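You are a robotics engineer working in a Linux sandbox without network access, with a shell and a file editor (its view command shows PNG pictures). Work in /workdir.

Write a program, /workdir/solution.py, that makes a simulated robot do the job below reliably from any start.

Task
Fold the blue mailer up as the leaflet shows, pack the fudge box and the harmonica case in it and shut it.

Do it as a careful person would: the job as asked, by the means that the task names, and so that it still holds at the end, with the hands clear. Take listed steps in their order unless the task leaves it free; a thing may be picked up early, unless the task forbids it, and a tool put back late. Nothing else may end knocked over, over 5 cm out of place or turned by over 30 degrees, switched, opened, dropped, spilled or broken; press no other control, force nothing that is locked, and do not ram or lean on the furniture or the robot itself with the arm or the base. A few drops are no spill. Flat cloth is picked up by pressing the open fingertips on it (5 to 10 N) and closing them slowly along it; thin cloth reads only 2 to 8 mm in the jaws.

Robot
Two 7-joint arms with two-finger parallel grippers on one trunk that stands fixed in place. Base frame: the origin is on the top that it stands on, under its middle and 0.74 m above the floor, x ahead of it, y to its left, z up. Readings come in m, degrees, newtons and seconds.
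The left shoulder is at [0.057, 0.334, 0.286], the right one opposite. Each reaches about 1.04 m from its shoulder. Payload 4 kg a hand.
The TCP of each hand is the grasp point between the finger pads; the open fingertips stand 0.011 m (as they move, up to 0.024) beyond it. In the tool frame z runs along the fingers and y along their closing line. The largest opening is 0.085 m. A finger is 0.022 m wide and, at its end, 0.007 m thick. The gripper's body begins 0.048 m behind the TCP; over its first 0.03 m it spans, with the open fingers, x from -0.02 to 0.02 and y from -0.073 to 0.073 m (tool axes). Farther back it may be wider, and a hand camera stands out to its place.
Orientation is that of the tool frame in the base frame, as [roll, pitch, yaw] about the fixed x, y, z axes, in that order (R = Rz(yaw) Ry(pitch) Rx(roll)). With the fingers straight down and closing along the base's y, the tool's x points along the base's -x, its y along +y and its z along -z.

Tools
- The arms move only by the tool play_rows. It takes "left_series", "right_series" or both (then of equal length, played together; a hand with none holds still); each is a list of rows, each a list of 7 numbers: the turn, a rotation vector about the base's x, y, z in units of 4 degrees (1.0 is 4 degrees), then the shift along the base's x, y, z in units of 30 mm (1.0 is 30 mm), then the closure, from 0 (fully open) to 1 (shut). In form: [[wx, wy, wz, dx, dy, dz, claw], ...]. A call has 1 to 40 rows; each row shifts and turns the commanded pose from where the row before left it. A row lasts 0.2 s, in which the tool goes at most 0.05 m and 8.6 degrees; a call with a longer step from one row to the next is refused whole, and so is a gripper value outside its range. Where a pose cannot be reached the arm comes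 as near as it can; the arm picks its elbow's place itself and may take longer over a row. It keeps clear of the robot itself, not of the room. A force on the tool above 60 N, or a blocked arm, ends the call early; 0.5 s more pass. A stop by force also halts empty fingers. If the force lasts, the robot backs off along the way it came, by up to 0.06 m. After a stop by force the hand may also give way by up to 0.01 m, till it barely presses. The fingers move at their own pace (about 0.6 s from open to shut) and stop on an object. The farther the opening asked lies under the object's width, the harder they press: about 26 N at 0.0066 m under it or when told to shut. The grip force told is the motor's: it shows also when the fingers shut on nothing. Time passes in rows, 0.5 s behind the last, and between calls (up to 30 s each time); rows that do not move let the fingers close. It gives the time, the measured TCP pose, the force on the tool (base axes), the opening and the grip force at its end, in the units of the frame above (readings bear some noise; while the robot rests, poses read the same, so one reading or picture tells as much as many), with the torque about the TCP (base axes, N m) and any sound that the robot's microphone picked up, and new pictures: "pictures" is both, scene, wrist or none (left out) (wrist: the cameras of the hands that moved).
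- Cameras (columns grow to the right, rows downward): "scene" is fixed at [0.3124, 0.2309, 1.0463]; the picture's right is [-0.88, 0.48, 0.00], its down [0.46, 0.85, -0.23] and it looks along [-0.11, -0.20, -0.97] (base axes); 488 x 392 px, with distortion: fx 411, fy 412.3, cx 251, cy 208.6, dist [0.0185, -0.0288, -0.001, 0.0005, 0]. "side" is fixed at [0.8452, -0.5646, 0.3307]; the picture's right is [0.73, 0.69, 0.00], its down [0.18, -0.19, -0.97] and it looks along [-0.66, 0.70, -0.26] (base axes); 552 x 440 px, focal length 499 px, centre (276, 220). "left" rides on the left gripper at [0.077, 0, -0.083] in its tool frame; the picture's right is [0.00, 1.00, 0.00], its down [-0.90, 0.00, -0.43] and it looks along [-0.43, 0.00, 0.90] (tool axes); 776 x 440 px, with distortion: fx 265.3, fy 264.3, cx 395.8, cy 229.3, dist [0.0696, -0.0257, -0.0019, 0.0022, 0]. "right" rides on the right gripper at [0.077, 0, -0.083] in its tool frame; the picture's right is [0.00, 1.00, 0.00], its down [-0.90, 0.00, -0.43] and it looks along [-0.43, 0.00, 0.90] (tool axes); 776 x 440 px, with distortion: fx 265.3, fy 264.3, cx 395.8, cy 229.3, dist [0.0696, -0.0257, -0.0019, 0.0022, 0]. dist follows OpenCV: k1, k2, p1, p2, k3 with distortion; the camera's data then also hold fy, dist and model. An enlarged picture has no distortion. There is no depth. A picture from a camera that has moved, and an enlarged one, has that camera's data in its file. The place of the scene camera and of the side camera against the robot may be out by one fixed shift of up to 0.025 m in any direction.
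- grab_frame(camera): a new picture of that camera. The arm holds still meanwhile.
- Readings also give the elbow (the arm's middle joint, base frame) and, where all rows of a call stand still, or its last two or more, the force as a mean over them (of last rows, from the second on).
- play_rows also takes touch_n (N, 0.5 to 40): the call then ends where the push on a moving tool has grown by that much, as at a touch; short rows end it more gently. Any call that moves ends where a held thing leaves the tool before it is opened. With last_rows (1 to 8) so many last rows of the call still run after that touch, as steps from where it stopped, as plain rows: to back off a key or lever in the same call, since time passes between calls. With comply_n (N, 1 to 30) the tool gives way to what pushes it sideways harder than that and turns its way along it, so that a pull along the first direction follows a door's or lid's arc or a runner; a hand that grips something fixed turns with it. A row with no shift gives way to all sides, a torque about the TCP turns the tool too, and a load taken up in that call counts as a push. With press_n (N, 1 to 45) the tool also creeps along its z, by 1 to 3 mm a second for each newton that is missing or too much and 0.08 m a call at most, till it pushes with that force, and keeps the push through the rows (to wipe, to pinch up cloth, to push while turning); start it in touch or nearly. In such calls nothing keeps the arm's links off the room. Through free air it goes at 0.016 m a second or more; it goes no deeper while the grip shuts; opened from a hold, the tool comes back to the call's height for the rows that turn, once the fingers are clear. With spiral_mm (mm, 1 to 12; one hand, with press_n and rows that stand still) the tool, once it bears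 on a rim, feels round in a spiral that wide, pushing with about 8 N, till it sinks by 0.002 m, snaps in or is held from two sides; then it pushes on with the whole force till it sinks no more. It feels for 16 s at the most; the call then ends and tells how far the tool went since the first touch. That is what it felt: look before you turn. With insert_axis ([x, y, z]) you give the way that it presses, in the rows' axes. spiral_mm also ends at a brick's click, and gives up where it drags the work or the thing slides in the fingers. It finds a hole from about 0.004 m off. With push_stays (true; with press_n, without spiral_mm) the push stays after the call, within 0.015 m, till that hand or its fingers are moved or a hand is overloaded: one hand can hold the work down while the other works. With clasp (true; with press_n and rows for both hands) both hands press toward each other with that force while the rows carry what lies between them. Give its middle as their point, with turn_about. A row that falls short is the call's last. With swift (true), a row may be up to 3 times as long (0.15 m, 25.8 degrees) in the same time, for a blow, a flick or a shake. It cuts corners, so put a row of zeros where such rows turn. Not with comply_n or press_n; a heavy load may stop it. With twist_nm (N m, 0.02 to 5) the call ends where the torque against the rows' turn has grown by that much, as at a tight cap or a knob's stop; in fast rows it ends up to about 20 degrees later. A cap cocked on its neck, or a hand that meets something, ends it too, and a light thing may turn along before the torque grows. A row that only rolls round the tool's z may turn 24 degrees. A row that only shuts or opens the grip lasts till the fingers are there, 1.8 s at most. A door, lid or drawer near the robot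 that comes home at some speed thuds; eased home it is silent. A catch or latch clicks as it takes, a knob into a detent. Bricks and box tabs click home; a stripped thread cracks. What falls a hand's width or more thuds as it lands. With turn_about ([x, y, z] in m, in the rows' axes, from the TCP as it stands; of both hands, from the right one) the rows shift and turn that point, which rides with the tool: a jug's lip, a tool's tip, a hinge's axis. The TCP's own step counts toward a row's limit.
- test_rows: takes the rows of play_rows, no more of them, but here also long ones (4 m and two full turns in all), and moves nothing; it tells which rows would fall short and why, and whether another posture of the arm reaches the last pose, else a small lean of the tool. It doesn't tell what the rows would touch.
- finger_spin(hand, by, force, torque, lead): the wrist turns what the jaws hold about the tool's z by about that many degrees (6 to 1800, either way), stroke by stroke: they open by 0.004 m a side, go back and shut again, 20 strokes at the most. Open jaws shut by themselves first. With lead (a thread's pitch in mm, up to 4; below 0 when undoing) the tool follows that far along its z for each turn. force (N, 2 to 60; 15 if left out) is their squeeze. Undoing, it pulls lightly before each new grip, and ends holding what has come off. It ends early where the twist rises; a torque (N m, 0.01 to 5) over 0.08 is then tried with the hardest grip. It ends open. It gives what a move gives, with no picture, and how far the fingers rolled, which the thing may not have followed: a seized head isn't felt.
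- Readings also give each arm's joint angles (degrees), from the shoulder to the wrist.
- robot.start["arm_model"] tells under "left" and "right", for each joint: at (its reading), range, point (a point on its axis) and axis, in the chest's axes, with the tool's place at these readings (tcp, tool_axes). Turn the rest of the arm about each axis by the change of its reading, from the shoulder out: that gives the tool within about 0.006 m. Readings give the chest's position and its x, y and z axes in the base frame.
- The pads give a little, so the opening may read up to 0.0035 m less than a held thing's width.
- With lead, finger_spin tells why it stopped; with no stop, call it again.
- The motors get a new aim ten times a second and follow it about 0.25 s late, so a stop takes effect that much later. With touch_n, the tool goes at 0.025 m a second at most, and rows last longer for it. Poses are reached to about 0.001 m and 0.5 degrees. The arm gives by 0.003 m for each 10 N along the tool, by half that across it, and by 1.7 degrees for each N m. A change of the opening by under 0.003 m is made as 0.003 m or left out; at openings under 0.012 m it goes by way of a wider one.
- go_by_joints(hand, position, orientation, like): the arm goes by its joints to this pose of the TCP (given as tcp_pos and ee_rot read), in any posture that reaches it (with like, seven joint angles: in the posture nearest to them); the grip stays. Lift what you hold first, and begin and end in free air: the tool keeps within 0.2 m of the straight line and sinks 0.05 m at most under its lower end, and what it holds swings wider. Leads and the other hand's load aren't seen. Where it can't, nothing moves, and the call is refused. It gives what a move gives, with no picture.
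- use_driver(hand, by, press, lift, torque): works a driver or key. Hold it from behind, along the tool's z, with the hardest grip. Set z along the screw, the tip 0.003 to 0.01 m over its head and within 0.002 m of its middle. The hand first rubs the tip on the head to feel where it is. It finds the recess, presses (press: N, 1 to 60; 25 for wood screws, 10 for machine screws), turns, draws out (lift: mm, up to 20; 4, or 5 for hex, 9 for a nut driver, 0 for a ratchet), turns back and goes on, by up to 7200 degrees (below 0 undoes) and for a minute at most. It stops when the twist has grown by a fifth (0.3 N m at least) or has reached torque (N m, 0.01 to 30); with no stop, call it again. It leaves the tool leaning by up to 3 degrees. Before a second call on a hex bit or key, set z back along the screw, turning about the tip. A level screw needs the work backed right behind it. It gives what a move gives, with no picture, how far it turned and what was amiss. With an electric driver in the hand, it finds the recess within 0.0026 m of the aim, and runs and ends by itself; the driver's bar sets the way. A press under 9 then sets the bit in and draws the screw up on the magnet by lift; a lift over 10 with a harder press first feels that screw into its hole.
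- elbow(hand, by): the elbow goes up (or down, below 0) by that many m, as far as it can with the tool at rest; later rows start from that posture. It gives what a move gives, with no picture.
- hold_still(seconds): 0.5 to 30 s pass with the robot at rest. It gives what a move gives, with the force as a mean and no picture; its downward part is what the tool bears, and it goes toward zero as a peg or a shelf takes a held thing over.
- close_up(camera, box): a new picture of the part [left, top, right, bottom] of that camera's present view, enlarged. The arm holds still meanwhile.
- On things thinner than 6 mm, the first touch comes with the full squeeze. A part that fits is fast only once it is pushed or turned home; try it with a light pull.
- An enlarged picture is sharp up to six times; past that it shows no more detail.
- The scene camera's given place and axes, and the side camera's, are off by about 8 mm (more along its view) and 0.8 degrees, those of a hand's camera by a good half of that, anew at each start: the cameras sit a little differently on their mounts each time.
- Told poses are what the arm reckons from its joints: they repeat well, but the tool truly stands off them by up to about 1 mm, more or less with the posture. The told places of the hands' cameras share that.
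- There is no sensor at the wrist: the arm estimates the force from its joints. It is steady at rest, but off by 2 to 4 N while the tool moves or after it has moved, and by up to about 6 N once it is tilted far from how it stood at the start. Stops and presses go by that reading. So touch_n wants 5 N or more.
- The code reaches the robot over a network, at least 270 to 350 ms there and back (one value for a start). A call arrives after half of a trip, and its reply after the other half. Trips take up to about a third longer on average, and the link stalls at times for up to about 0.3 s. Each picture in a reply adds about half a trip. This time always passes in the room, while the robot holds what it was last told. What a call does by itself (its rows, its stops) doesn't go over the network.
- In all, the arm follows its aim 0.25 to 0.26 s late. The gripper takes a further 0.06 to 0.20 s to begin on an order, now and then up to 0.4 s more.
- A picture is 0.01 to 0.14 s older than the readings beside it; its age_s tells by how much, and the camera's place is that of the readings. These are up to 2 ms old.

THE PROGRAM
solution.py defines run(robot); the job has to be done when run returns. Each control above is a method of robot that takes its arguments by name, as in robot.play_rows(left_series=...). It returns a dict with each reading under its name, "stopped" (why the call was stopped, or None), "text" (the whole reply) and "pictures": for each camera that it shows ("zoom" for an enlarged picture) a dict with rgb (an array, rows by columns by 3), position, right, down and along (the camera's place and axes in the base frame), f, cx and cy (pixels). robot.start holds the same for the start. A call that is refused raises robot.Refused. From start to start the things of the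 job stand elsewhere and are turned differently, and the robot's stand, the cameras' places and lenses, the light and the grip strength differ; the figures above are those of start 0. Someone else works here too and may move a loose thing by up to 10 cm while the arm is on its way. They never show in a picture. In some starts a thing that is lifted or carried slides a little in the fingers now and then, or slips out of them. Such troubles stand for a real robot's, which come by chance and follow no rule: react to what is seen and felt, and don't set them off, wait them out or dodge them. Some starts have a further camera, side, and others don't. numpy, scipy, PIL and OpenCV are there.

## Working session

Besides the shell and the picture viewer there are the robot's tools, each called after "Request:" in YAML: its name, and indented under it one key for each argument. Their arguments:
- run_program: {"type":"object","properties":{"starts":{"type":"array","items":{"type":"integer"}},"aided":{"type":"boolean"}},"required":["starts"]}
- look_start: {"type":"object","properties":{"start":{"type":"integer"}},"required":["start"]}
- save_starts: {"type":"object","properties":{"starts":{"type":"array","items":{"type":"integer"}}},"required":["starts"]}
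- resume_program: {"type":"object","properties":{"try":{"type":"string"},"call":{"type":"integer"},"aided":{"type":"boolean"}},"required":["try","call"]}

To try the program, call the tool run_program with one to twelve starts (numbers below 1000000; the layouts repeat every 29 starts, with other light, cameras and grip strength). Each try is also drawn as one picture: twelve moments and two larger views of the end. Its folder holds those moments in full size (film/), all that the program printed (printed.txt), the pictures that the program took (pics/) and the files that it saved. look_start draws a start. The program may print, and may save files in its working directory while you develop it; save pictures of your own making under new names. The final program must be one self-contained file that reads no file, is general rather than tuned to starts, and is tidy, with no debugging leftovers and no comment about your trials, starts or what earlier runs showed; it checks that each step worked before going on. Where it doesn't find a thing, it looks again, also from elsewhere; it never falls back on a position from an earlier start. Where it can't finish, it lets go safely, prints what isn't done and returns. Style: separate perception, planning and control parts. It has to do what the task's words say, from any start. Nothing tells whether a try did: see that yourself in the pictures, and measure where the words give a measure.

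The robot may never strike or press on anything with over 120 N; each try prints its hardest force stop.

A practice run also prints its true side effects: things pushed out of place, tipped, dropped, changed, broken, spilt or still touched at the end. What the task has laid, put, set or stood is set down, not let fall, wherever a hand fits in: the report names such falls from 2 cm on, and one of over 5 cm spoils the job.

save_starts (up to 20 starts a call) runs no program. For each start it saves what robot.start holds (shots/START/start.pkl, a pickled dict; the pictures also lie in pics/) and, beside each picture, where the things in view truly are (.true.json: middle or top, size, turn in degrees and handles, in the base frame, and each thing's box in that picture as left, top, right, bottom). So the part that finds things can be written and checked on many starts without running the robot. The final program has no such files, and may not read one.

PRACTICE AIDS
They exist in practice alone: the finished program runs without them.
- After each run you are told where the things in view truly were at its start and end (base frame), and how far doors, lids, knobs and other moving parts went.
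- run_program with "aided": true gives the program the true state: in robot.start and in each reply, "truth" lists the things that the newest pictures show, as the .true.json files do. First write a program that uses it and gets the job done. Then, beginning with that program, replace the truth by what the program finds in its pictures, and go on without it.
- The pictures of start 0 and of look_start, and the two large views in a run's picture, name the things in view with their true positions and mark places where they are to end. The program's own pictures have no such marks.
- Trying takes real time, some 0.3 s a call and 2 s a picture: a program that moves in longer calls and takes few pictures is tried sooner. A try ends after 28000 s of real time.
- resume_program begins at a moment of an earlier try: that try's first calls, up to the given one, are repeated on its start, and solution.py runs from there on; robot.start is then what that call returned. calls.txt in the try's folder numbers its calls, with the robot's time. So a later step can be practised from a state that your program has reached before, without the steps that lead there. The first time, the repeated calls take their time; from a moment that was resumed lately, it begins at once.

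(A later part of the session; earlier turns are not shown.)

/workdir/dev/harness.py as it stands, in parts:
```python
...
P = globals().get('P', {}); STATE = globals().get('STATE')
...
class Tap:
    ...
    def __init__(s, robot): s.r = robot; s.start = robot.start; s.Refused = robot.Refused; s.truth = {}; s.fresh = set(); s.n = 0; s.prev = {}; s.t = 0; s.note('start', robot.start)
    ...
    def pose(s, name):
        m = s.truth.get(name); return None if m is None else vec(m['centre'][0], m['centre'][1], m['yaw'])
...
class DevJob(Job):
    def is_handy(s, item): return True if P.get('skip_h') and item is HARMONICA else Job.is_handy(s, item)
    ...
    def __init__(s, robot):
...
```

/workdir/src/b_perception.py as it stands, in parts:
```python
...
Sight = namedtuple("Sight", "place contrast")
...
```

```bash
cd /workdir && sed -n 1000,1523p solution.py
```

```text
    def __init__(self, robot):
        self.robot, self.reply, self.sounds = robot, robot.start, ""
        self.aim = {hand: self.measured(hand) for hand in HANDS}

    def measured(self, hand):
        axes = Rotation.from_euler("xyz", self.reply[hand + "_ee_rot"], degrees=True).as_matrix()
        return Pose(self.reply[hand + "_tcp_pos"], axes, float(np.clip(self.reply[hand + "_opening"], 0, MAX_OPENING)))

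    def opening(self, hand):
        return self.reply[hand + "_opening"] / MM

    def force(self, hand):
        return np.array(self.reply[hand + "_ft_force"], float)

    def elbow(self, hand):
        return np.array(self.reply[hand + "_elbow"], float)

    def crossed_first(self):
        """Both hands, beginning with the one that is farther over on the other's side."""
        return sorted(HANDS, key=lambda hand: SIGN[hand] * self.aim[hand].p[1])

    def resync(self):
        """A call that ends early leaves both arms aimed at where they stand."""
        for hand in HANDS:
            self.aim[hand] = self.measured(hand).shifted(opening=self.aim[hand].opening)

    @staticmethod
    def rows(poses):
        return [[*(np.degrees(Rotation.from_matrix(after.axes @ before.axes.T).as_rotvec()) / 4).tolist(),
                 *((after.p - before.p) / 0.03).tolist(), float(np.clip(1 - after.opening / MAX_OPENING, 0, 1))]
                for before, after in zip(poses, poses[1:])]

    def can_play(self, hand, path):
        poses = [self.aim[hand]] + interpolate(hand, self.aim[hand], [pose.shifted(speed=1.0) for pose in path])
        picks = np.unique(np.linspace(0, len(poses) - 1, 41).round().astype(int))
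        reply = self.robot.test_rows(**{hand + "_series": self.rows([poses[k] for k in picks])})
        return "short by" not in reply["text"]

    def paired(self, paths):
        """Equally many steps for both hands. A hand without a path gets steps too, so that it keeps any push."""
        steps = {hand: interpolate(hand, self.aim[hand], paths[hand] or [self.aim[hand]]) for hand in HANDS}
        count = max(len(poses) for poses in steps.values())
        return {hand: poses + poses[-1:] * (count - len(poses)) for hand, poses in steps.items()}

    def move(self, left=(), right=(), carrying=False, **options):
        """Plays a path on either hand or both. Returns whether a touch that was asked for ended it."""
        steps, self.sounds = self.paired({"left": left, "right": right}), ""
        while steps["left"]:
            played = min(len(steps["left"]), 40)
            series = {hand + "_series": self.rows([self.aim[hand]] + steps[hand][:played]) for hand in HANDS}
            self.reply = self.robot.play_rows(**series, **options)
            self.sounds += " ".join(re.findall(r"heard: (.*)", self.reply["text"])) + " "
            self.aim = {hand: steps[hand][played - 1].shifted(speed=0.2) for hand in HANDS}
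            stopped = self.reply["stopped"] or ("out of reach" if "out of reach" in self.reply["text"] else "")
            if not stopped:
                steps = {hand: poses[played:] for hand, poses in steps.items()}
                continue
            self.resync()
            if "as was asked" in stopped:
                return True
            require("left the tool" in stopped and not carrying, stopped.split(";")[0])
            row = re.search(r"row (\d+)", stopped)
            played = min(int(row.group(1)), played) if row else played
            steps = self.paired({hand: poses[played - 1:] for hand, poses in steps.items()})
        return False

    def move_one(self, hand, path, **options):
        return self.move(**{hand: path}, **options)

    def go_by_joints(self, hand, goal):
        """Brings the arm to the pose with its elbow up."""
        heading = bearing(goal.wrist() - SHOULDER[hand])
        self.reply = self.robot.go_by_joints(
            hand=hand, position=goal.p.tolist(), like=[-heading, 5, 0, 100, 0, 80, -goal.roll(hand)],
            orientation=Rotation.from_matrix(goal.axes).as_euler("xyz", degrees=True).tolist())
        self.resync()
        require(not self.reply["stopped"], "the arm was stopped")
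        self.aim[hand] = goal.shifted(opening=self.aim[hand].opening)

    def escape(self, hand, exits, goal):
        """Goes to the goal by the first of the exits that leads there; failing that, on from one of them by the joints."""
        for first in exits:
            if self.can_play(hand, [first, goal]):
                self.move_one(hand, [first, goal])
                return
        self.move_one(hand, [first for first in exits if self.can_play(hand, [first])][:1])
        self.go_by_joints(hand, goal)


# ================================================================================================ the job
class Job:
    """The steps in the leaflet's order. Each one checks its result and raises Trouble if that is not there."""

    def __init__(self, robot):
        self.robot = robot
        self.hands = Hands(robot)
        self.eyes = Eyes(robot, self.hands)
        self.place = self.edge = None       # of the mailer; x of the table's front edge
        self.items = {}                     # where each item was last seen
        self.holds = {}                     # for each hand that holds the mailer: its plan and the path to let go
        self.carried = {}                   # the item that a hand has taken

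    def steps(self):
        return [("laying the blank ready", self.lay_ready), ("lifting the front wall", self.open_front),
                ("creasing the back wall", self.crease_back), ("standing the back wall up", self.stand_back),
                ("standing the front wall up", self.stand_front),
                *((f"turning in the {hand} ears", lambda hand=hand: self.turn_ears(hand)) for hand in HANDS),
                *((f"rolling in the {hand} side wall", lambda hand=hand: self.fold_side(hand)) for hand in HANDS),
                *((f"turning in the {hand} lid wing", lambda hand=hand: self.turn_wing(hand)) for hand in HANDS),
                ("creasing the tuck", self.bend_tuck),
                ("packing the fudge box", lambda: self.pack(FUDGE, 24)),
                ("packing the harmonica case", lambda: self.pack(HARMONICA, 37)),
                ("shutting the lid", self.shut), ("pushing the box back from the table's edge", self.secure)]

    def run(self):
        steps = self.steps()
        for number, (name, step) in enumerate(steps):
            if not self.attempt(name, step):
                print("Not done: " + ", ".join(name for name, _ in steps[number:]) + ".")
                return

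    def attempt(self, name, step, tries=4):
        for number in range(tries):
            try:
                if number and self.place is not None:
                    self.locate_anew()
                step()
                return True
            except (Trouble, self.robot.Refused) as trouble:
                print(f"Trouble in {name}: {trouble}")
                self.withdraw()
        return False

    # ---- hands
    def side(self, hand):
        return Side(self.place, hand)

    def hold(self, hand, plan):
        """This hand holds the mailer as `plan` says; then the other one lets go."""
        if hand not in self.holds or self.holds[hand][0] is not plan:
            self.let_go(hand)
            take, leave, thickness = plan(self.side(hand))
            self.hands.move_one(hand, take)
            if thickness:
                self.require_pinch(hand, "the wall", thickness)
            self.holds[hand] = plan, leave
        self.let_go(OTHER[hand])

    def let_go(self, hand):
        if hand in self.holds:
            self.hands.move_one(hand, self.holds.pop(hand)[1])

    def is_pinching(self, hand, thickness):
        return -1.2 - thickness / 15 < self.hands.opening(hand) - thickness < 4.5

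    def require_pinch(self, hand, what, thickness=CARD):
        require(self.is_pinching(hand, thickness), f"{what} is not between the fingers")

    def withdraw(self):
        """Sets down what is carried, opens both hands and takes them up and away."""
        self.holds.clear()
        for hand in self.hands.crossed_first():
            try:
                item = self.carried.pop(hand, None)
                if item and self.is_pinching(hand, item.width):
                    self.hands.move_one(hand, [self.hands.aim[hand].at_height(0.002, speed=0.05)], touch_n=10)
                here = self.hands.measured(hand)
                wide = min(item.width * MM + 0.008 if item else here.opening + 0.025, MAX_OPENING)
                self.hands.move_one(hand, [here.shifted(opening=wide, pause=0.6)])
                self.hands.escape(hand, ways_out(self.hands.aim[hand]), survey_pose(hand))
            except (Trouble, self.robot.Refused) as trouble:
                print(f"Trouble in withdrawing the {hand} hand: {trouble}")

    # ---- looking
    def look(self, hand, pose):
        self.hands.move_one(hand, [pose])
        return self.eyes.view(hand)

    def look_with_both(self, pose_of):
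        self.hands.move(*([pose_of(hand)] for hand in HANDS))
        return [self.eyes.view(hand) for hand in HANDS]

    def settle(self, place, share, least=0.45):
        require(share > least, "the mailer is not where it was")
        self.place = place

    def locate(self, sights, reach=0.024, least=0.45):
        rough = search_near(sights, self.place, reach)
        place, share = fit_place(sights, rough, 0.006)
        self.settle(place, share if is_near(place, rough, 0.02, 8) else 0, least)

    def locate_by_flap(self, hand):
        view = self.look(hand, over_flap(self.side(hand)))
        self.locate([(view, flat_edges(FLAP_OUTLINE, [SIGN[hand]]))])
        return view

    def locate_box(self):
        views = self.look_with_both(lambda hand: waiting(self.side(hand)))
        self.locate([(view, box_edges(view, self.place)) for view in views], 0.04)
        return views

    def ready_box(self):
        """Lets go of the folded box and finds it. If it has left the work place, slides it back by a side wall."""
        for hand in HANDS:
            self.let_go(hand)
        self.locate_box()
        goal = work_place(self.edge)
        if not is_near(self.place, goal, 0.025, 8):
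            hand = hand_beside(self.place)
            self.hold(hand, hold_side_wall)
            self.hands.move_one(hand, slide_box(hand, self.place, goal))
            self.place = goal
            self.holds[hand] = None, hold_side_wall(self.side(hand)).leave
            self.let_go(hand)
            self.locate_box()

    def locate_anew(self):
        """Searches widely for the mailer, however far it is folded."""
        views = self.look_with_both(survey_pose)
        self.locate([(view, edges) for view in views for edges in (flat_edges(FLAP_OUTLINE), box_edges(view, self.place))], 0.12, 0.2)

    def require_bare(self, view, points, what):
        require(view.blue_share(points) < 0.3, f"{what} has not stayed up")

    def find_blank(self, views, calibrate=False):
        sights = [(view, flat_edges(HALF_BLANK)) for view in views]
        rough, _ = fit_place(sights, search_blank(views), 0.02)
        self.settle(*fit_place(sights, rough, 0.016, calibrate))

    def looks_at_table(self):
        """Pictures from one place after another."""
        for number in (0, 3, 1):
            views = self.look_with_both(lambda hand: survey_pose(hand, number))
            self.hands.move(*([survey_pose(hand)] for hand in HANDS))
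            yield views
        yield [self.eyes.view("scene")]

    def find_items(self, items, views=(), so_far=UNSEEN):
        """Looks on till all these items are plain to see on the table; failing that, takes the best sight of each."""
        table = ((self.edge - 0.05) / 2, 0), ((self.edge + 0.05) / 2, 0.56)
        best = dict.fromkeys(items, so_far)
        for views in itertools.chain([views], self.looks_at_table()):
            for item, view in itertools.product(items, views):
                best[item] = plainer(best[item], match_item(view, item, *table))
            if all(sight.contrast > PLAIN for sight in best.values()):
                break
        for item, sight in best.items():
            require(sight.contrast > FAINT, f"the {item.name} is not to be seen")
            self.items[item] = sight.place

    # ---- making ready
    def survey(self):
        """Finds the flat blank. Seeing it in several ways also tells how each camera sits on its hand."""
        views = [view for number in (2, 0, 1) for view in self.look_with_both(lambda hand: survey_pose(hand, number))]
        self.find_blank(views, calibrate=True)
        return views[2:]

    def take_stock(self):
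        for hand in self.hands.crossed_first():
            self.hands.go_by_joints(hand, survey_pose(hand))
        views = self.survey()
        self.edge = table_edge(views[2:])
        self.find_items(ITEMS, views)

    def lay_ready(self):
        """Takes the items out of the way and slides the blank to where both hands can work on it."""
        self.take_stock()
        for _ in range(20):
            room, ready = Room(self.place, self.edge), is_ready(self.place, self.edge)
            hindering = [item for item in ITEMS if room.gap(item, self.items[item]) < 0.008 or ready and not self.is_handy(item)]
            if hindering:
                self.park(hindering[0], room)
            elif ready:
                self.survey()
                self.hold_blank()
                return
            else:
                self.slide_blank()
            self.find_blank(self.look_with_both(survey_pose))
        raise Trouble("the blank does not come to its place")

    def hold_blank(self):
        self.hands.move(*([before_flap(self.side(hand))] for hand in HANDS))
        self.hold("right", hold_base)
        self.locate([(self.eyes.view("left"), flat_edges(HALF_BLANK))])

    def slide_blank(self):
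        paths = drag(self.place, self.edge)
        self.hands.move(**{hand: paths[hand][0][:1] if hand in paths else [aside(hand)] for hand in HANDS})
        self.hands.move(**{hand: down[1:] for hand, (down, _) in paths.items()})
        self.hands.move(**{hand: on + [survey_pose(hand)] for hand, (_, on) in paths.items()})

    def ways(self, item, goal, stands, obstacles=STAND):
        others = [item_balls(other, place) for other, place in self.items.items() if other != item]
        return ways_to_shift(stands, item, self.items[item], goal, self.edge, np.vstack([obstacles, *others]))

    def ways_to_stage(self, item, box):
        hand = hand_beside(self.items[item])
        stands = {hand: {hand: waiting(Side(box, hand)), OTHER[hand]: aside(OTHER[hand])}}
        return self.ways(item, staging_place(Side(box, hand)), stands, np.vstack([STAND, box_balls(box)]))

    def is_handy(self, item):
        """Whether the item can be fetched with ease from where it lies once the box stands."""
        way = next(self.ways_to_stage(item, work_place(self.edge)), None)
        return way is not None and way.lean <= 30

    def park(self, item, room):
        hand = hand_beside(self.items[item])
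        goals = [place for place in parking_places(hand, self.edge) if room.gap(item, place) > 0.015]
        require(goals, f"there is no room for the {item.name}")
        stands = {each: {each: survey_pose(each), OTHER[each]: aside(OTHER[each])} for each in (hand, OTHER[hand])}
        self.shift(item, lambda: (way for goal in goals for way in self.ways(item, goal, stands)))

    # ---- the items
    def sight_item(self, hand, item, place, lean):
        """A close look from over the item and, if that leaves doubt, looks from elsewhere. Returns its place, with the heading kept."""
        stand, sight = dict(self.hands.aim), UNSEEN
        for back in (110, 190):
            view = self.look(hand, item_grip(item, place, lean, 22, back=back))
            sight = plainer(sight, match_item(view, item, place[:2], (0.11, 0.11)))
            if sight.contrast > PLAIN:
                self.items[item] = sight.place
                break
        else:
            self.hands.move_one(hand, [over_item(item, place, lean), stand[hand]])
            self.find_items([item], so_far=sight)
            self.take_stand(hand, stand)
        return aligned(self.items[item], place)

    def grip_item(self, hand, item, place, lean):
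        del self.items[item]
        self.hands.move_one(hand, [over_item(item, place, lean), item_grip(item, place, lean, 22, back=28)])
        require(not self.hands.move_one(hand, [item_grip(item, place, lean, 22, speed=25)], touch_n=12), f"the fingers met the {item.name}")
        self.hands.move_one(hand, [item_grip(item, place, lean, speed=60, pause=0.6)])
        self.require_pinch(hand, f"the {item.name}", item.width)
        self.carried[hand] = item

    def shift(self, item, ways):
        """Sets the item down at another place on the table, in the first of the `ways` that the arm can go."""
        for _ in range(3):
            way = next((way for way in ways() if self.try_way(way)), None)
            require(way is not None, f"the {item.name} cannot be reached")
            place = self.sight_item(way.hand, item, way.place, way.lean)
            if is_near(place, way.place, 0.008, 5):
                break
            self.take_stand(way.hand, way.stand)
        require(is_near(place, way.place, 0.03, 20), f"the {item.name} has been moved")
        hand, lean, goal = way.hand, way.lean, way.goal
        self.grip_item(hand, item, place, lean)
        self.hands.move_one(hand, carry(item, place, goal, lean, self.edge), carrying=True)
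        self.hands.move_one(hand, [item_grip(item, goal, lean, speed=25)], carrying=True, touch_n=10)
        here = self.hands.aim[hand]
        self.hands.move_one(hand, [here.shifted(opening=(item.width + 22) * MM, speed=0.06, pause=0.4), over_item(item, goal, lean)])
        self.items[self.carried.pop(hand)] = goal
        self.hands.move_one(hand, [way.stand[hand]])

    def take_stand(self, hand, stand):
        """Both hands go to their poses, this one last."""
        for each in (OTHER[hand], hand):
            if np.linalg.norm(self.hands.aim[each].p - stand[each].p) > 0.005:
                self.hands.move_one(each, [stand[each]])

    def try_way(self, way):
        self.take_stand(way.hand, way.stand)
        return self.hands.can_play(way.hand, way.path)

    def pack(self, item, depth):
        """Lays the item in the box, with the fingertips `depth` mm over the table."""
        self.ready_box()
        if item not in self.items:
            if self.is_packed("right", item):
                return
            self.find_items([item])
        hand = hand_beside(self.items[item])
        side = self.side(hand)
        if not is_near(aligned(self.items[item], staging_place(side)), staging_place(side), 0.015, 15):
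            self.shift(item, lambda: self.ways_to_stage(item, self.place))
        place = self.sight_item(hand, item, staging_place(side), 0)
        require(is_near(place, staging_place(side), 0.025, 25), f"the {item.name} has been moved")
        self.grip_item(hand, item, place, 0)
        over, down, away = into_box(side, item, place, depth)
        self.hands.move_one(hand, over + down, carrying=True)
        self.hands.move_one(hand, away)
        del self.carried[hand]
        require(self.is_packed(hand, item), f"the {item.name} is not in the box")

    def is_packed(self, hand, item):
        """Looks into the box from several places, as the item may glare."""
        side = self.side(hand)
        views = (self.look(hand, side.at((x, y, 230), opening=85, forward=-8)) for x, y in ((0, -10), (35, -40), (-35, -40)))
        packed = any(share_inside(view, item, self.place) > 0.15 for view in views)
        self.hands.move_one(hand, [waiting(side)])
        return packed

    # ---- folding
    def open_front(self):
        if not self.holds:
            self.hold_blank()
        side = self.side("left")
        self.hands.move(left=lift_front(side) + bend_front(side, 130, 0.8))
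        self.require_bare(self.look("left", before_flap(side)), side.patch((30, 80), (-114, -102)), "the front wall")

    def crease_back(self):
        self.hold("right", hold_base)
        self.hands.move(left=pinch_front(self.side("left")))
        self.require_pinch("left", "the front wall")
        del self.holds["right"]
        self.hands.move(right=[self.hands.aim["right"].shifted(0.03 * UP)])
        self.place = swinging_place(self.edge)
        side = self.side("left")
        take, leave, _ = hold_back_wall(self.side("right"))
        self.hands.move(left=[front_grip(side, lean=8, speed=60)], right=take[:1])
        self.hands.move(right=take[1:])
        self.hands.move(left=swing_base(side))
        self.require_pinch("left", "the front wall")
        self.hands.move(right=leave)
        self.place = work_place(self.edge)
        side = self.side("left")
        self.hands.move(left=free_lid(side, drawn_out(self.edge)))
        self.hold("right", hold_flap)
        self.hands.move(left=leave_front(side))
        self.require_bare(self.locate_by_flap("left"), side.patch((112, 128), (170, 192)), "the lid")

    def stand_back(self):
        self.hold("right", hold_flap)
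        side = self.side("left")
        self.hands.move(left=bend_back(side))
        self.require_bare(self.locate_by_flap("left"), side.patch((88, 110), (92, 98)), "the back wall")

    def stand_front(self):
        self.hold("right", hold_between_ears)
        side = self.side("left")
        self.hands.move(left=[side.at((120, -140, 150), forward=20)] + bend_front(side, 149, 4.4))
        self.require_bare(self.locate_by_flap("left"), side.patch((88, 110), (-101, -95)), "the front wall")

    def turn_ears(self, hand):
        self.hold(OTHER[hand], hold_between_ears if hand == "left" else hold_flap_root)
        self.locate_by_flap(hand)
        side = self.side(hand)
        self.hands.move_one(hand, [waiting(side)] + bend_front_ear(side) + bend_back_ear(side))
        view = self.locate_by_flap(hand)
        for name, ys in (("front", (-74, -64)), ("back", (64, 74))):
            self.require_bare(view, side.patch((98, 114), ys), f"the {name} ear")

    def brace(self):
        """The right hand sets the front and back wall upright by their ears and keeps them so."""
        if not self.holds:
            self.locate_by_flap("left")
            self.hold("left", hold_flap_root)
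            self.locate_by_flap("right")
        before = self.side("right").points(EARS_MEET)
        self.hold("right", hold_ears)
        self.locate_by_flap("left")
        require(abs(self.side("right").points(EARS_MEET) - before)[0] < 0.006, "the mailer has slipped in the hold")

    def fold_side(self, hand):
        if hand == "left":
            self.brace()
        else:
            if "left" not in self.holds:
                self.locate_by_flap("right")
                self.hold("left", hold_side_wall)
            self.let_go("right")
            self.locate_by_flap("right")
        side = self.side(hand)
        to_pinch, upright = raise_side_wall(side)
        self.hands.move_one(hand, to_pinch)
        self.require_pinch(hand, "the inner wall")
        self.hands.move_one(hand, upright + roll_side_wall(side))
        self.seat(side)

    def seat(self, side):
        """Squeezes the rolled wall, bears down on it and lets it spring open under that load, till both tabs click into their slots."""
        hand, clicks = side.hand, self.hands.sounds.count("click")
        for push in (34, 34, 38, 42, 46, 46):
            self.hands.move_one(hand, [astride(side, 14, 14, 30), astride(side, 14, 0, pause=0.8)])
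            clicks += self.hands.sounds.count("click")
            z = 14 - np.clip((push - self.hands.force(hand)[2]) / 2.3, 4, 15)
            self.hands.move_one(hand, [astride(side, z, 0, 25, pause=0.4), astride(side, z - 1, 13, pause=0.8)])
            clicks += self.hands.sounds.count("click")
            if clicks >= 2:
                self.hands.move_one(hand, [astride(side, z + 2, 13), astride(side, z + 2, 0, pause=0.8)])
                self.holds[hand] = None, leave_side_wall(side)
                return
        raise Trouble("the tabs have not clicked")

    def turn_wing(self, hand):
        if hand == "left" or not self.holds:
            self.ready_box()
        self.hold(OTHER[hand], hold_side_wall)
        side = self.side(hand)
        self.hands.move_one(hand, bend_wing(side))
        self.require_bare(self.look(hand, over_flap(side)), side.patch((108, 124), (66, 74), 125), "the wing")
        self.hands.move_one(hand, [waiting(side)])

    def bend_tuck(self):
        if not self.holds:
            self.ready_box()
        self.hold("left", hold_side_wall)
        to_pinch, over = crease_tuck(self.side("right"))
        self.hands.move(right=to_pinch)
        self.require_pinch("right", "the tuck")
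        self.hands.move(right=over)

    def shut(self):
        self.ready_box()
        self.hold("left", hold_rim)
        self.hands.move(right=close_lid(self.side("right")))
        self.let_go("left")
        self.robot.hold_still(seconds=3)
        require(max(stray_blue(view, self.place) for view in self.locate_box()) < 0.03, "the lid has not stayed shut")

    def secure(self):
        overhang = on_table(self.place, (0, BOX[0, 1], 0))[0] - self.edge
        if overhang > 0:
            self.hands.move(left=[Side(self.place).at((260, -70, 220), forward=10, opening=85)],
                            right=push_back(self.side("right"), overhang + 0.01))
            self.place = self.place - vec(overhang + 0.01, 0, 0)
            self.locate_box()


def run(robot):
    Job(robot).run()
```

```bash
cd /workdir && cat build.sh lg.sh && cat dev/harness.py && ls runs/077_start398 runs/077_start398/film && sed -n 130,175p runs/077_start398/calls.txt && cat runs/077_start398/printed.txt
```

```text
#!/bin/bash
# build.sh "P-dict" [RUNFOLDER STEP]: builds solution.py with the harness; prints the call to resume from
cd /workdir; cat src/[a-e]*.py > solution.py
echo "P = ${1:-dict()}" >> solution.py
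if [ -n "$2" ]; then python3 - $2 $3 <<'G'
import sys
from numpy import *
import numpy as np
S={}
for l in open(f'runs/{sys.argv[1]}/states.txt'): S.update(eval(l))
k=int(sys.argv[2]); open('solution.py','a').write(f"P['from'] = {k}\nSTATE = {S[k]!r}\n")
L=[l.split() for l in open(f'runs/{sys.argv[1]}/calls.txt')]
print('n',S[k]['n'],'t',S[k]['t'],[l for l in L if abs(float(l[1])-S[k]['t'])<1.5])
G
fi
cat dev/harness.py >> solution.py
python3 -m py_compile solution.py && date
#!/bin/bash
# compact log
grep -v "view[0-9]* right" runs/$1/log.txt | uniq | awk '!(/^     fit/ && prev ~ /^     fit/) {if (prev != "") print prev} {prev=$0} END {print prev}' | cut -c1-${2:-230}


# ---- development harness
import builtins, pickle, time as _time
P = globals().get('P', {}); STATE = globals().get('STATE')
np.set_printoptions(precision=3, suppress=True, linewidth=200)
def log(*a):
    with open('log.txt', 'a') as f: builtins.print(*a, file=f)
def print(*a): log('PRINT', *a)
ab = lambda n: ''.join(w[0] for w in n.split()).upper() if ' ' in n else n
class Tap:
    """Wraps the robot: counts calls, keeps the truth and the odd texts."""
    def __init__(s, robot): s.r = robot; s.start = robot.start; s.Refused = robot.Refused; s.truth = {}; s.fresh = set(); s.n = 0; s.prev = {}; s.t = 0; s.note('start', robot.start)
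    def note(s, name, r):
        t = r.get('truth'); s.t = r.get('time', s.t)
        if t:
            t = t['things'] if isinstance(t, dict) else t
            s.fresh = {x['name'].replace('blue mailer ', '') for x in t}
            for x in t:
                o = s.truth.get(x['name'].replace('blue mailer ', ''))
                if o and x['name'] in ('blue mailer', 'fudge box', 'harmonica case') and not getattr(s.job, 'carried', None) and np.linalg.norm(np.subtract(x['centre'], o['centre'])) > 0.012:
                    log(f"   #{s.n} MOVED {x['name']} {o['centre']}/{o['yaw']:.0f} -> {x['centre']}/{x['yaw']:.0f}/{x.get('tilt')}")
                s.truth[x['name'].replace('blue mailer ', '')] = x
        ex = [l for l in r.get('text', '').split('\n') if l and not l.startswith(('time:', 'left_', 'right_', 'chest ', 'left joints', 'right joints', 'stops so far', 'truth'))]
        if ex and name in ('play_rows', 'go_by_joints', 'test_rows') and not (len(ex) == 1 and 'left the tool' in ex[0] and not getattr(s.job, 'carried', None)): log(f'   #{s.n} {name}:', ' / '.join(ex)[:P.get('txt', 260)])
    def __getattr__(s, name):
        def call(**kw):
            r = getattr(s.r, name)(**kw); s.n += 1; s.note(name, r); return r
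        return call
    def pose(s, name):
        m = s.truth.get(name); return None if m is None else vec(m['centre'][0], m['centre'][1], m['yaw'])
    def state(s, all=False):
        m = s.truth.get('blue mailer')
        if not m: return ''
        A = {ab(n): s.truth[n]['now'] for n in sorted(s.fresh) if 'now' in s.truth[n]}
        ch = {k: v for k, v in A.items() if abs(v - s.prev.get(k, 0)) > 2.4 or (all and abs(v) > 1.4)}; s.prev.update(ch)
        return f"M={','.join(str(round(x * 1000)) for x in m['centre'])}/{m['yaw']:.0f}/{m.get('tilt')} " + ' '.join(f'{k}={v:.0f}' for k, v in ch.items())
fmt = lambda p: 'None' if p is None else f'({p[0] * 1000:.1f},{p[1] * 1000:.1f},{p[2]:.1f})'
def err(tap, name, p, period=360):
    t = tap.pose(name)
    if t is None or p is None or name not in tap.fresh: return ''
    d = p - t; d[2] = (d[2] + period / 2) % period - period / 2; return ' err' + fmt(d)
if P.get('emul'):
    work_place = lambda edge: vec(0.255 if edge > 0.35 else edge - 0.02, 0.01, 90)
    swinging_place = lambda edge: work_place(edge) + vec(0.015, 0, 0)
    drawn_out = lambda edge: vec(0.34, 0.01, 90) if edge > 0.35 else vec(edge + 0.04, 0.135, 90)
if P.get('goal'): work_place = lambda edge: vec(*P['goal'])
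if P.get('patch'): exec(P['patch'])
_fit, _stray, _search_top, _inside = fit_place, stray_blue, match_item, share_inside
class DevJob(Job):
    def is_handy(s, item): return True if P.get('skip_h') and item is HARMONICA else Job.is_handy(s, item)
    def find_items(s, items, views=()):
        if P.get('skip_h') and HARMONICA in items: s.items[HARMONICA] = vec(0.004, 0.445, 23); items = [i for i in items if i is not HARMONICA]
        if items: Job.find_items(s, items, views)
    def __init__(s, robot):
        s.sim = type(robot).__name__ == 'Sim'; s.tap = tap = Tap(robot); tap.job = s; s.shots = []; s.k = 0; s.tag = ''
        if 'left_tcp_pos' not in tap.start: tap.start = tap.hold_still(seconds=0.5)
        Job.__init__(s, tap); G = globals(); view, move = s.eyes.view, s.hands.move
        def logged_move(left=(), right=(), **kw):
            try: return move(left, right, **kw)
            finally:
                H = s.hands; who = ('L' if left else '') + ('R' if right else '')
                if s.sim or P.get('moves', 1) and (min([p.p[2] for p in list(left) + list(right)]) < 0.15):
                    log(f"  #{tap.n} t={tap.t:.0f} {who}", ' '.join(h[0] + str(np.round(H.force(h)).astype(int).tolist()).replace(' ', '') + f'w{H.opening(h):.1f}' for h in HANDS), tap.state() if s.sim or P.get('live') else '')
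                if s.sim:
                    r = robot; T = {k: v for k, v in r.touch.items() if P.get('pads') or 'pad' not in k}
                    if T or r.warn: log('        ', ' '.join(f'{k}={v:.0f}' for k, v in T.items()), '| !', ' '.join(f'{k}={v:.0f}' for k, v in r.warn.items()))
                    r.reset_log()
        s.hands.move = logged_move
        if s.sim:
            class V:
                def blue_share(v, p): return 0
            s.eyes.view = lambda cam: V()
            G.update(search_near=lambda *a: tap.pose('blue mailer'), fit_place=lambda *a: (tap.pose('blue mailer') + P.get('bias', 0), 1), search_blank=lambda v: tap.pose('blue mailer'), table_edge=lambda v: robot.edge,
                     match_item=lambda v, item, *a: (tap.pose(item.name), 1), stray_blue=lambda *a: 0, share_inside=lambda *a: 1, box_edges=lambda *a: None)
            return
        def saved_view(cam):
            v = view(cam); s.k += 1; v.k = s.k
            pic = dict(v.picture); pic['rgb'] = cv2.imencode('.png', np.asarray(pic['rgb']))[1].tobytes()
            pickle.dump(dict(cam=cam, pic=pic, mount=v.mount.copy(), mask=np.packbits(np.isnan(v.rgb[..., 0])), truth=dict(tap.truth), place=s.place, tag=s.tag,
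                             poses={h: vars(s.hands.measured(h)) for h in HANDS}), open(f'view{s.k:03d}.pkl', 'wb'))
            log(f'  #{tap.n} view{s.k} {cam}', tap.state()); return v
        s.eyes.view = saved_view
        def fit(sights, place, *a):
            p, share = _fit(sights, place, *a); log(f'     fit {fmt(p)} share {share:.2f}' + err(tap, 'blue mailer', p))
            if P.get('true_box') and s.tag[:4] in ('turn', 'pack', 'shut', 'push') and 'ears' not in s.tag: return tap.pose('blue mailer'), 1
            return p, share
        def top(view, item, *a):
            p, c = _search_top(view, item, *a)
            if c > 0.1 or a[1][1] < 0.2: log(f'     {item.name[:5]} v{view.k}:{c:.2f} {fmt(p)}' + err(tap, item.name, p, 180))
            return p, c
        def stray(view, place):
            x = _stray(view, place); log(f'     stray {x:.3f}'); return 0 if P.get('lenient') else x
        def inside(view, item, place):
            x = _inside(view, item, place); log(f'     inside {item.name[:5]} {x:.2f}'); return x
        G.update(share_inside=inside, fit_place=fit, stray_blue=stray, match_item=top)
    def require_bare(s, view, points, what):
        if not s.sim:
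            x = view.blue_share(points); log(f'     bare {what}: blue {x:.2f} seen {np.isfinite(view.colours(points)[..., 0]).mean():.2f}')
            if not P.get('lenient'): Job.require_bare(s, view, points, what)
    def take_stock(s):
        try: Job.take_stock(s)
        finally: log('     edge', s.edge, 'mounts', {h: (s.eyes.mounts[h] * ([1000] * 6 + [1])).round(1).tolist() for h in HANDS}, 'q', [np.round(s.hands.reply[h + '_joint angles']).astype(int).tolist() for h in HANDS])
    def dump(s):
        pose = lambda p: (p.p.tolist(), p.axes.tolist(), float(p.opening), float(p.speed), float(p.pause))
        return dict(t=s.tap.t, n=s.tap.n, place=None if s.place is None else s.place.tolist(), edge=s.edge, items={i.name: p.tolist() for i, p in s.items.items()}, mounts={c: m.tolist() for c, m in s.eyes.mounts.items()},
                    aim={h: pose(p) for h, p in s.hands.aim.items()}, holds={h: (getattr(f, '__name__', None), [pose(p) for p in path]) for h, (f, path) in s.holds.items()}, prev=s.tap.prev)
    def restore(s, d):
        pose = lambda a: Pose(np.array(a[0]), np.array(a[1]), *a[2:])
        s.place = None if d['place'] is None else np.array(d['place']); s.edge = d['edge']; s.items = {i: np.array(d['items'][i.name]) for i in ITEMS if i.name in d['items']}
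        for c, m in d['mounts'].items(): s.eyes.mounts[c][:len(m)] = m
        s.hands.aim = {h: pose(a) for h, a in d['aim'].items()}; s.holds = {h: (globals().get(f), [pose(a) for a in path]) for h, (f, path) in d['holds'].items()}; s.tap.prev = d['prev']; s.tap.n = d['n']
    def steps(s):
        steps = Job.steps(s); a, b = P.get('from', 0), P.get('to', 99); s.names = [n for n, _ in steps]
        return steps[a:b + 1]
    def attempt(s, name, step):
        k = s.names.index(name); s.tag = name; log(f'== {k} {name} #{s.tap.n} t={s.tap.t:.0f}')
        if not s.sim:
            with open('states.txt', 'a') as f: builtins.print({k: s.dump()}, file=f)
        ok = Job.attempt(s, name, step, P.get('tries', 4))
        if s.sim: s.shots.append((name, s.tap.r.draw(*P.get('view', (50, 30, .7))))); s.saver(k + 1)
        return ok
def run(robot):
    job = DevJob(robot)
    if STATE: job.restore(STATE)
    try: job.run()
    except Exception:
        import traceback; log(traceback.format_exc())
    log('== end', f'#{job.tap.n} t={job.tap.t:.0f}', job.tap.state(True), {i.name: (job.tap.truth.get(i.name) or {}).get('centre') for i in ITEMS})
runs/077_start398:
calls.txt
film
film.png
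pics
printed.txt
solution.py

runs/077_start398/film:
00_0s.png
01_50s.png
02_75s.png
03_118s.png
04_154s.png
05_195s.png
06_245s.png
07_308s.png
08_398s.png
09_476s.png
10_591s.png
11_733s.png
130 410.6 s play_rows
131 412.8 s play_rows
132 415.8 s play_rows
133 416.1 s grab_frame
134 425.1 s play_rows
135 433.9 s play_rows
136 442.9 s play_rows
137 451.7 s play_rows
138 454.1 s play_rows
139 456.2 s play_rows
140 456.5 s grab_frame
141 467.0 s play_rows
142 469.6 s play_rows
143 471.8 s play_rows
144 472.1 s test_rows
145 476.4 s play_rows
146 478.9 s play_rows
147 479.1 s test_rows
148 483.7 s play_rows
149 484.7 s play_rows
150 485.0 s grab_frame
151 485.4 s grab_frame
152 493.6 s play_rows
153 493.9 s grab_frame
154 498.7 s play_rows
155 501.7 s play_rows
156 502.0 s grab_frame
157 512.2 s play_rows
158 528.0 s play_rows
159 529.8 s play_rows
160 530.1 s test_rows
161 534.3 s play_rows
162 536.0 s play_rows
163 536.3 s test_rows
164 540.7 s play_rows
165 541.7 s play_rows
166 542.0 s grab_frame
167 542.5 s grab_frame
168 551.4 s play_rows
169 551.8 s grab_frame
170 556.8 s play_rows
171 559.8 s play_rows
172 560.1 s grab_frame
173 570.1 s play_rows
174 577.3 s play_rows
175 579.1 s play_rows
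Trouble in laying the blank ready: the fingers met the fudge box
Trouble in rolling in the left side wall: stopped in row 9 (left hand): the force on the tool passed its limit at 60 N (the readings are from after the stop)
Trouble in rolling in the left side wall: the wall is not between the fingers
Trouble in rolling in the left side wall: the tabs have not clicked
Trouble in rolling in the left side wall: the wall is not between the fingers
Not done: rolling in the left side wall, rolling in the right side wall, turning in the left lid wing, turning in the right lid wing, creasing the tuck, packing the fudge box, packing the harmonica case, shutting the lid, pushing the box back from the table's edge.
```

```bash
cd /workdir && python3 - <<'E'
import re
s=open('dev/harness.py').read()
a=s.index("    def is_handy(s, item): return True if P.get('skip_h')"); b=s.index("    def __init__(s, robot):\n        s.sim")
s=s[:a]+s[b:]
s=s.replace("            return p, c\n","            return Sight(p, c)\n").replace("lambda v, item, *a: (tap.pose(item.name), 1)","lambda v, item, *a: Sight(tap.pose(item.name), 1)")
open('dev/harness.py','w').write(s)
E
./build.sh "dict(tries=2,live=1,moves=1,to=8)"
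```

```text
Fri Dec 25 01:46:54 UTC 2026
```

View /workdir/runs/077_start398/film/09_476s.png

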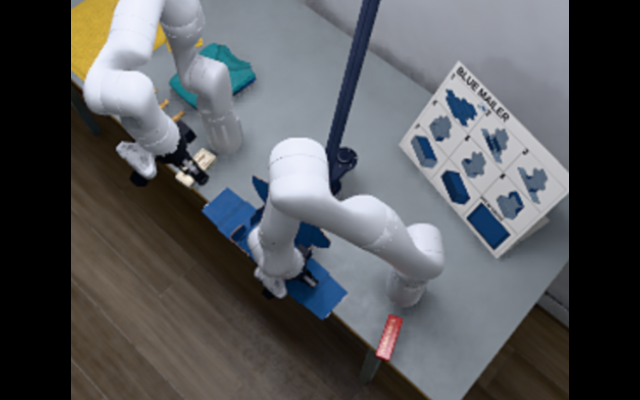

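Request:
run_program:
  starts: [398,369,427]
  aided: true

```text
start 398: the program ran to its end; ended at 514 s after 140 calls; force stops 0; side effects: gift box right side is still touched; gift box right roll is still touched; gift box right inner is still touched; gift box left side is still touched; gift box left roll is still touched; gift box left inner is still touched; picture: runs/078_start398/film.png
truly, at the start (base frame, m): blue mailer middle [0.109, 0.151, 0.002], turned 88.0 degrees; fudge box middle [0.102, -0.195, 0.011], turned 158.0 degrees; blue mailer inside top [0.105, 0.151, 0.003], turned 88.0 degrees; harmonica case middle [0.004, 0.445, 0.011], turned -157.0 degrees; blue mailer left front ear middle [0.191, 0.039, 0.002], turned to -0.0 degrees (shut 90.0, open 0.0); blue mailer front wall middle [0.195, 0.148, 0.002], turned to 0.0 degrees (shut 90.0, open 0.0); blue mailer right front ear middle [0.197, 0.257, 0.002], turned to -0.0 degrees (shut 90.0, open 0.0); blue mailer left outer wall middle [0.105, 0.03, 0.002], turned to -0.0 degrees (shut 90.0, open 0.0); blue mailer left wall top middle [0.104, -0.006, 0.002], turned to 0.0 degrees (shut 90.0, open 0.0); blue mailer left inner wall middle [0.103, -0.041, 0.002], turned to 0.0 degrees (shut 90.0, open 0.0); blue mailer right outer wall middle [0.112, 0.272, 0.002], turned to -0.0 degrees (shut 90.0, open 0.0)
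truly, at the end (base frame, m): blue mailer middle [0.205, 0.01, 0.002], turned 91.0 degrees; fudge box middle [0.179, -0.321, 0.011], turned -173.0 degrees; blue mailer inside top [0.201, 0.01, 0.003], turned 91.0 degrees; harmonica case middle [0.181, 0.381, 0.011], turned -134.0 degrees; blue mailer right inner wall middle [0.205, 0.092, 0.034], turned to 88.3 degrees (shut 90.0, open 0.0); blue mailer right outer wall middle [0.205, 0.098, 0.034], turned to 89.9 degrees (shut 90.0, open 0.0); blue mailer left inner wall middle [0.207, -0.072, 0.035], turned to 91.1 degrees (shut 90.0, open 0.0); blue mailer left outer wall middle [0.207, -0.079, 0.034], turned to 89.6 degrees (shut 90.0, open 0.0); blue mailer left back ear middle [0.177, -0.076, 0.033], turned to 89.5 degrees (shut 90.0, open 0.0); blue mailer right back ear middle [0.175, 0.094, 0.033], turned to 89.5 degrees (shut 90.0, open 0.0); blue mailer right wall top middle [0.205, 0.095, 0.067], turned to 92.2 degrees (shut 90.0, open 0.0); blue mailer left wall top middle [0.207, -0.075, 0.067], turned to 89.4 degrees (shut 90.0, open 0.0); blue mailer right front ear middle [0.235, 0.095, 0.032], turned to 89.5 degrees (shut 90.0, open 0.0); blue mailer left front ear middle [0.237, -0.075, 0.032], turned to 89.5 degrees (shut 90.0, open 0.0); blue mailer back wall middle [0.152, 0.009, 0.035], turned to 90.5 degrees (shut 90.0, open 0.0); blue mailer right lid wing middle [0.152, 0.11, 0.12], turned to 0.2 degrees (shut 90.0, open 0.0)
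truly, parts that move: blue mailer left front ear turns from 90 (shut) to 0 (open) degrees: -0 at the start, -17.9 to 120.2 on the way, 89.5 at the end; blue mailer front wall turns from 90 (shut) to 0 (open) degrees: 0 at the start, -7 to 143.5 on the way, 90 at the end; blue mailer right front ear turns from 90 (shut) to 0 (open) degrees: -0 at the start, -17.9 to 128.8 on the way, 89.5 at the end; blue mailer left outer wall turns from 90 (shut) to 0 (open) degrees: -0 at the start, -0.6 to 90.5 on the way, 89.6 at the end; blue mailer left wall top turns from 90 (shut) to 0 (open) degrees: 0 at the start, -0.6 to 89.4 on the way, 89.4 at the end; blue mailer left inner wall turns from 90 (shut) to 0 (open) degrees: 0 at the start, 0 to 138.7 on the way, 91.1 at the end; blue mailer right outer wall turns from 90 (shut) to 0 (open) degrees: -0 at the start, -0.1 to 90.4 on the way, 89.9 at the end; blue mailer right wall top turns from 90 (shut) to 0 (open) degrees: 0 at the start, 0 to 92.2 on the way, 92.2 at the end

start 369: the program ran to its end; ended at 522 s after 139 calls; force stops 0; side effects: gift box right side is still touched; gift box right roll is still touched; gift box right inner is still touched; gift box left side is still touched; gift box left roll is still touched; gift box left inner is still touched; picture: runs/078_start369/film.png
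truly, at the start (base frame, m): blue mailer middle [0.109, 0.151, 0.002], turned 88.0 degrees; fudge box middle [0.102, -0.195, 0.011], turned 158.0 degrees; blue mailer inside top [0.105, 0.151, 0.003], turned 88.0 degrees; harmonica case middle [0.004, 0.445, 0.011], turned -157.0 degrees; blue mailer left front ear middle [0.191, 0.039, 0.002], turned to -0.0 degrees (shut 90.0, open 0.0); blue mailer front wall middle [0.195, 0.148, 0.002], turned to 0.0 degrees (shut 90.0, open 0.0); blue mailer right front ear middle [0.197, 0.257, 0.002], turned to -0.0 degrees (shut 90.0, open 0.0); blue mailer left outer wall middle [0.105, 0.03, 0.002], turned to -0.0 degrees (shut 90.0, open 0.0); blue mailer left wall top middle [0.104, -0.006, 0.002], turned to 0.0 degrees (shut 90.0, open 0.0); blue mailer left inner wall middle [0.103, -0.041, 0.002], turned to 0.0 degrees (shut 90.0, open 0.0); blue mailer right outer wall middle [0.112, 0.272, 0.002], turned to -0.0 degrees (shut 90.0, open 0.0); blue mailer left back ear middle [0.021, 0.044, 0.002], turned to 0.0 degrees (shut 90.0, open 0.0); blue mailer right wall top middle [0.113, 0.307, 0.002], turned to 0.0 degrees (shut 90.0, open 0.0); blue mailer back wall middle [0.022, 0.153, 0.002], turned to -0.0 degrees (shut 90.0, open 0.0); blue mailer right inner wall middle [0.114, 0.343, 0.002], turned to 0.0 degrees (shut 90.0, open 0.0)
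truly, at the end (base frame, m): blue mailer middle [0.208, 0.01, 0.002], turned 90.0 degrees; fudge box middle [0.18, -0.32, 0.011], turned -173.0 degrees; blue mailer inside top [0.204, 0.01, 0.003], turned 90.0 degrees; harmonica case middle [0.18, 0.378, 0.011], turned -159.0 degrees; blue mailer left inner wall middle [0.207, -0.072, 0.034], turned to 88.0 degrees (shut 90.0, open 0.0); blue mailer left outer wall middle [0.207, -0.078, 0.034], turned to 89.6 degrees (shut 90.0, open 0.0); blue mailer right inner wall middle [0.209, 0.092, 0.034], turned to 88.9 degrees (shut 90.0, open 0.0); blue mailer right outer wall middle [0.209, 0.098, 0.034], turned to 90.0 degrees (shut 90.0, open 0.0); blue mailer right back ear middle [0.179, 0.095, 0.033], turned to 89.5 degrees (shut 90.0, open 0.0); blue mailer left back ear middle [0.177, -0.075, 0.033], turned to 89.5 degrees (shut 90.0, open 0.0); blue mailer left wall top middle [0.208, -0.075, 0.067], turned to 92.5 degrees (shut 90.0, open 0.0); blue mailer right wall top middle [0.209, 0.095, 0.067], turned to 91.5 degrees (shut 90.0, open 0.0); blue mailer left front ear middle [0.237, -0.075, 0.033], turned to 89.5 degrees (shut 90.0, open 0.0); blue mailer right front ear middle [0.239, 0.095, 0.033], turned to 89.5 degrees (shut 90.0, open 0.0); blue mailer back wall middle [0.154, 0.01, 0.035], turned to 90.1 degrees (shut 90.0, open 0.0); blue mailer right lid wing middle [0.155, 0.111, 0.12], turned to 0.1 degrees (shut 90.0, open 0.0)
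truly, parts that move: blue mailer left front ear turns from 90 (shut) to 0 (open) degrees: -0 at the start, -17.1 to 122.2 on the way, 89.5 at the end; blue mailer front wall turns from 90 (shut) to 0 (open) degrees: 0 at the start, -6.4 to 143.2 on the way, 89.7 at the end; blue mailer right front ear turns from 90 (shut) to 0 (open) degrees: -0 at the start, -17.1 to 130.4 on the way, 89.5 at the end; blue mailer left outer wall turns from 90 (shut) to 0 (open) degrees: -0 at the start, -0 to 90.4 on the way, 89.6 at the end; blue mailer left wall top turns from 90 (shut) to 0 (open) degrees: 0 at the start, -0.5 to 92.5 on the way, 92.5 at the end; blue mailer left inner wall turns from 90 (shut) to 0 (open) degrees: 0 at the start, 0 to 139.2 on the way, 88 at the end; blue mailer right outer wall turns from 90 (shut) to 0 (open) degrees: -0 at the start, -0.2 to 90.5 on the way, 90 at the end; blue mailer left back ear turns from 90 (shut) to 0 (open) degrees: 0 at the start, -21.5 to 132.7 on the way, 89.5 at the end

start 427: the program ran to its end; ended at 513 s after 139 calls; force stops 0; side effects: gift box right side is still touched; gift box right roll is still touched; gift box right inner is still touched; gift box left side is still touched; gift box left roll is still touched; gift box left inner is still touched; picture: runs/078_start427/film.png
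truly, at the start (base frame, m): blue mailer middle [0.109, 0.151, 0.002], turned 88.0 degrees; fudge box middle [0.102, -0.195, 0.011], turned 158.0 degrees; blue mailer inside top [0.105, 0.151, 0.003], turned 88.0 degrees; harmonica case middle [0.004, 0.445, 0.011], turned -157.0 degrees; blue mailer left front ear middle [0.191, 0.039, 0.002], turned to -0.0 degrees (shut 90.0, open 0.0); blue mailer front wall middle [0.195, 0.148, 0.002], turned to 0.0 degrees (shut 90.0, open 0.0); blue mailer right front ear middle [0.197, 0.257, 0.002], turned to -0.0 degrees (shut 90.0, open 0.0); blue mailer left outer wall middle [0.105, 0.03, 0.002], turned to -0.0 degrees (shut 90.0, open 0.0); blue mailer left wall top middle [0.104, -0.006, 0.002], turned to 0.0 degrees (shut 90.0, open 0.0); blue mailer left inner wall middle [0.103, -0.041, 0.002], turned to 0.0 degrees (shut 90.0, open 0.0); blue mailer right inner wall middle [0.114, 0.343, 0.002], turned to 0.0 degrees (shut 90.0, open 0.0)
truly, at the end (base frame, m): blue mailer middle [0.204, 0.01, 0.002], turned 90.0 degrees; fudge box middle [0.179, -0.32, 0.011], turned -173.0 degrees; blue mailer inside top [0.201, 0.01, 0.003], turned 90.0 degrees; harmonica case middle [0.18, 0.382, 0.011], turned -134.0 degrees; blue mailer left inner wall middle [0.205, -0.072, 0.034], turned to 88.5 degrees (shut 90.0, open 0.0); blue mailer left outer wall middle [0.205, -0.078, 0.034], turned to 89.6 degrees (shut 90.0, open 0.0); blue mailer right inner wall middle [0.204, 0.092, 0.034], turned to 87.8 degrees (shut 90.0, open 0.0); blue mailer right outer wall middle [0.204, 0.099, 0.034], turned to 89.9 degrees (shut 90.0, open 0.0); blue mailer right back ear middle [0.174, 0.095, 0.033], turned to 89.5 degrees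 (shut 90.0, open 0.0); blue mailer left back ear middle [0.175, -0.075, 0.033], turned to 89.5 degrees (shut 90.0, open 0.0); blue mailer left wall top middle [0.205, -0.075, 0.067], turned to 92.0 degrees (shut 90.0, open 0.0); blue mailer right wall top middle [0.205, 0.095, 0.066], turned to 92.7 degrees (shut 90.0, open 0.0); blue mailer left front ear middle [0.236, -0.075, 0.033], turned to 89.5 degrees (shut 90.0, open 0.0); blue mailer right front ear middle [0.235, 0.096, 0.033], turned to 89.5 degrees (shut 90.0, open 0.0); blue mailer back wall middle [0.151, 0.01, 0.035], turned to 90.1 degrees (shut 90.0, open 0.0); blue mailer right lid wing middle [0.151, 0.111, 0.12], turned to 0.2 degrees (shut 90.0, open 0.0)
truly, parts that move: blue mailer left front ear turns from 90 (shut) to 0 (open) degrees: -0 at the start, -19.9 to 122.6 on the way, 89.5 at the end; blue mailer front wall turns from 90 (shut) to 0 (open) degrees: 0 at the start, -6.2 to 144.3 on the way, 88.8 at the end; blue mailer right front ear turns from 90 (shut) to 0 (open) degrees: -0 at the start, -19.9 to 121.9 on the way, 89.5 at the end; blue mailer left outer wall turns from 90 (shut) to 0 (open) degrees: -0 at the start, -0.2 to 90.4 on the way, 89.6 at the end; blue mailer left wall top turns from 90 (shut) to 0 (open) degrees: 0 at the start, -0.6 to 92 on the way, 92 at the end; blue mailer left inner wall turns from 90 (shut) to 0 (open) degrees: 0 at the start, 0 to 139.2 on the way, 88.5 at the end; blue mailer right inner wall turns from 90 (shut) to 0 (open) degrees: 0 at the start, 0 to 139.2 on the way, 87.8 at the end; blue mailer right outer wall turns from 90 (shut) to 0 (open) degrees: -0 at the start, -0.2 to 90.4 on the way, 89.9 at the end
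```

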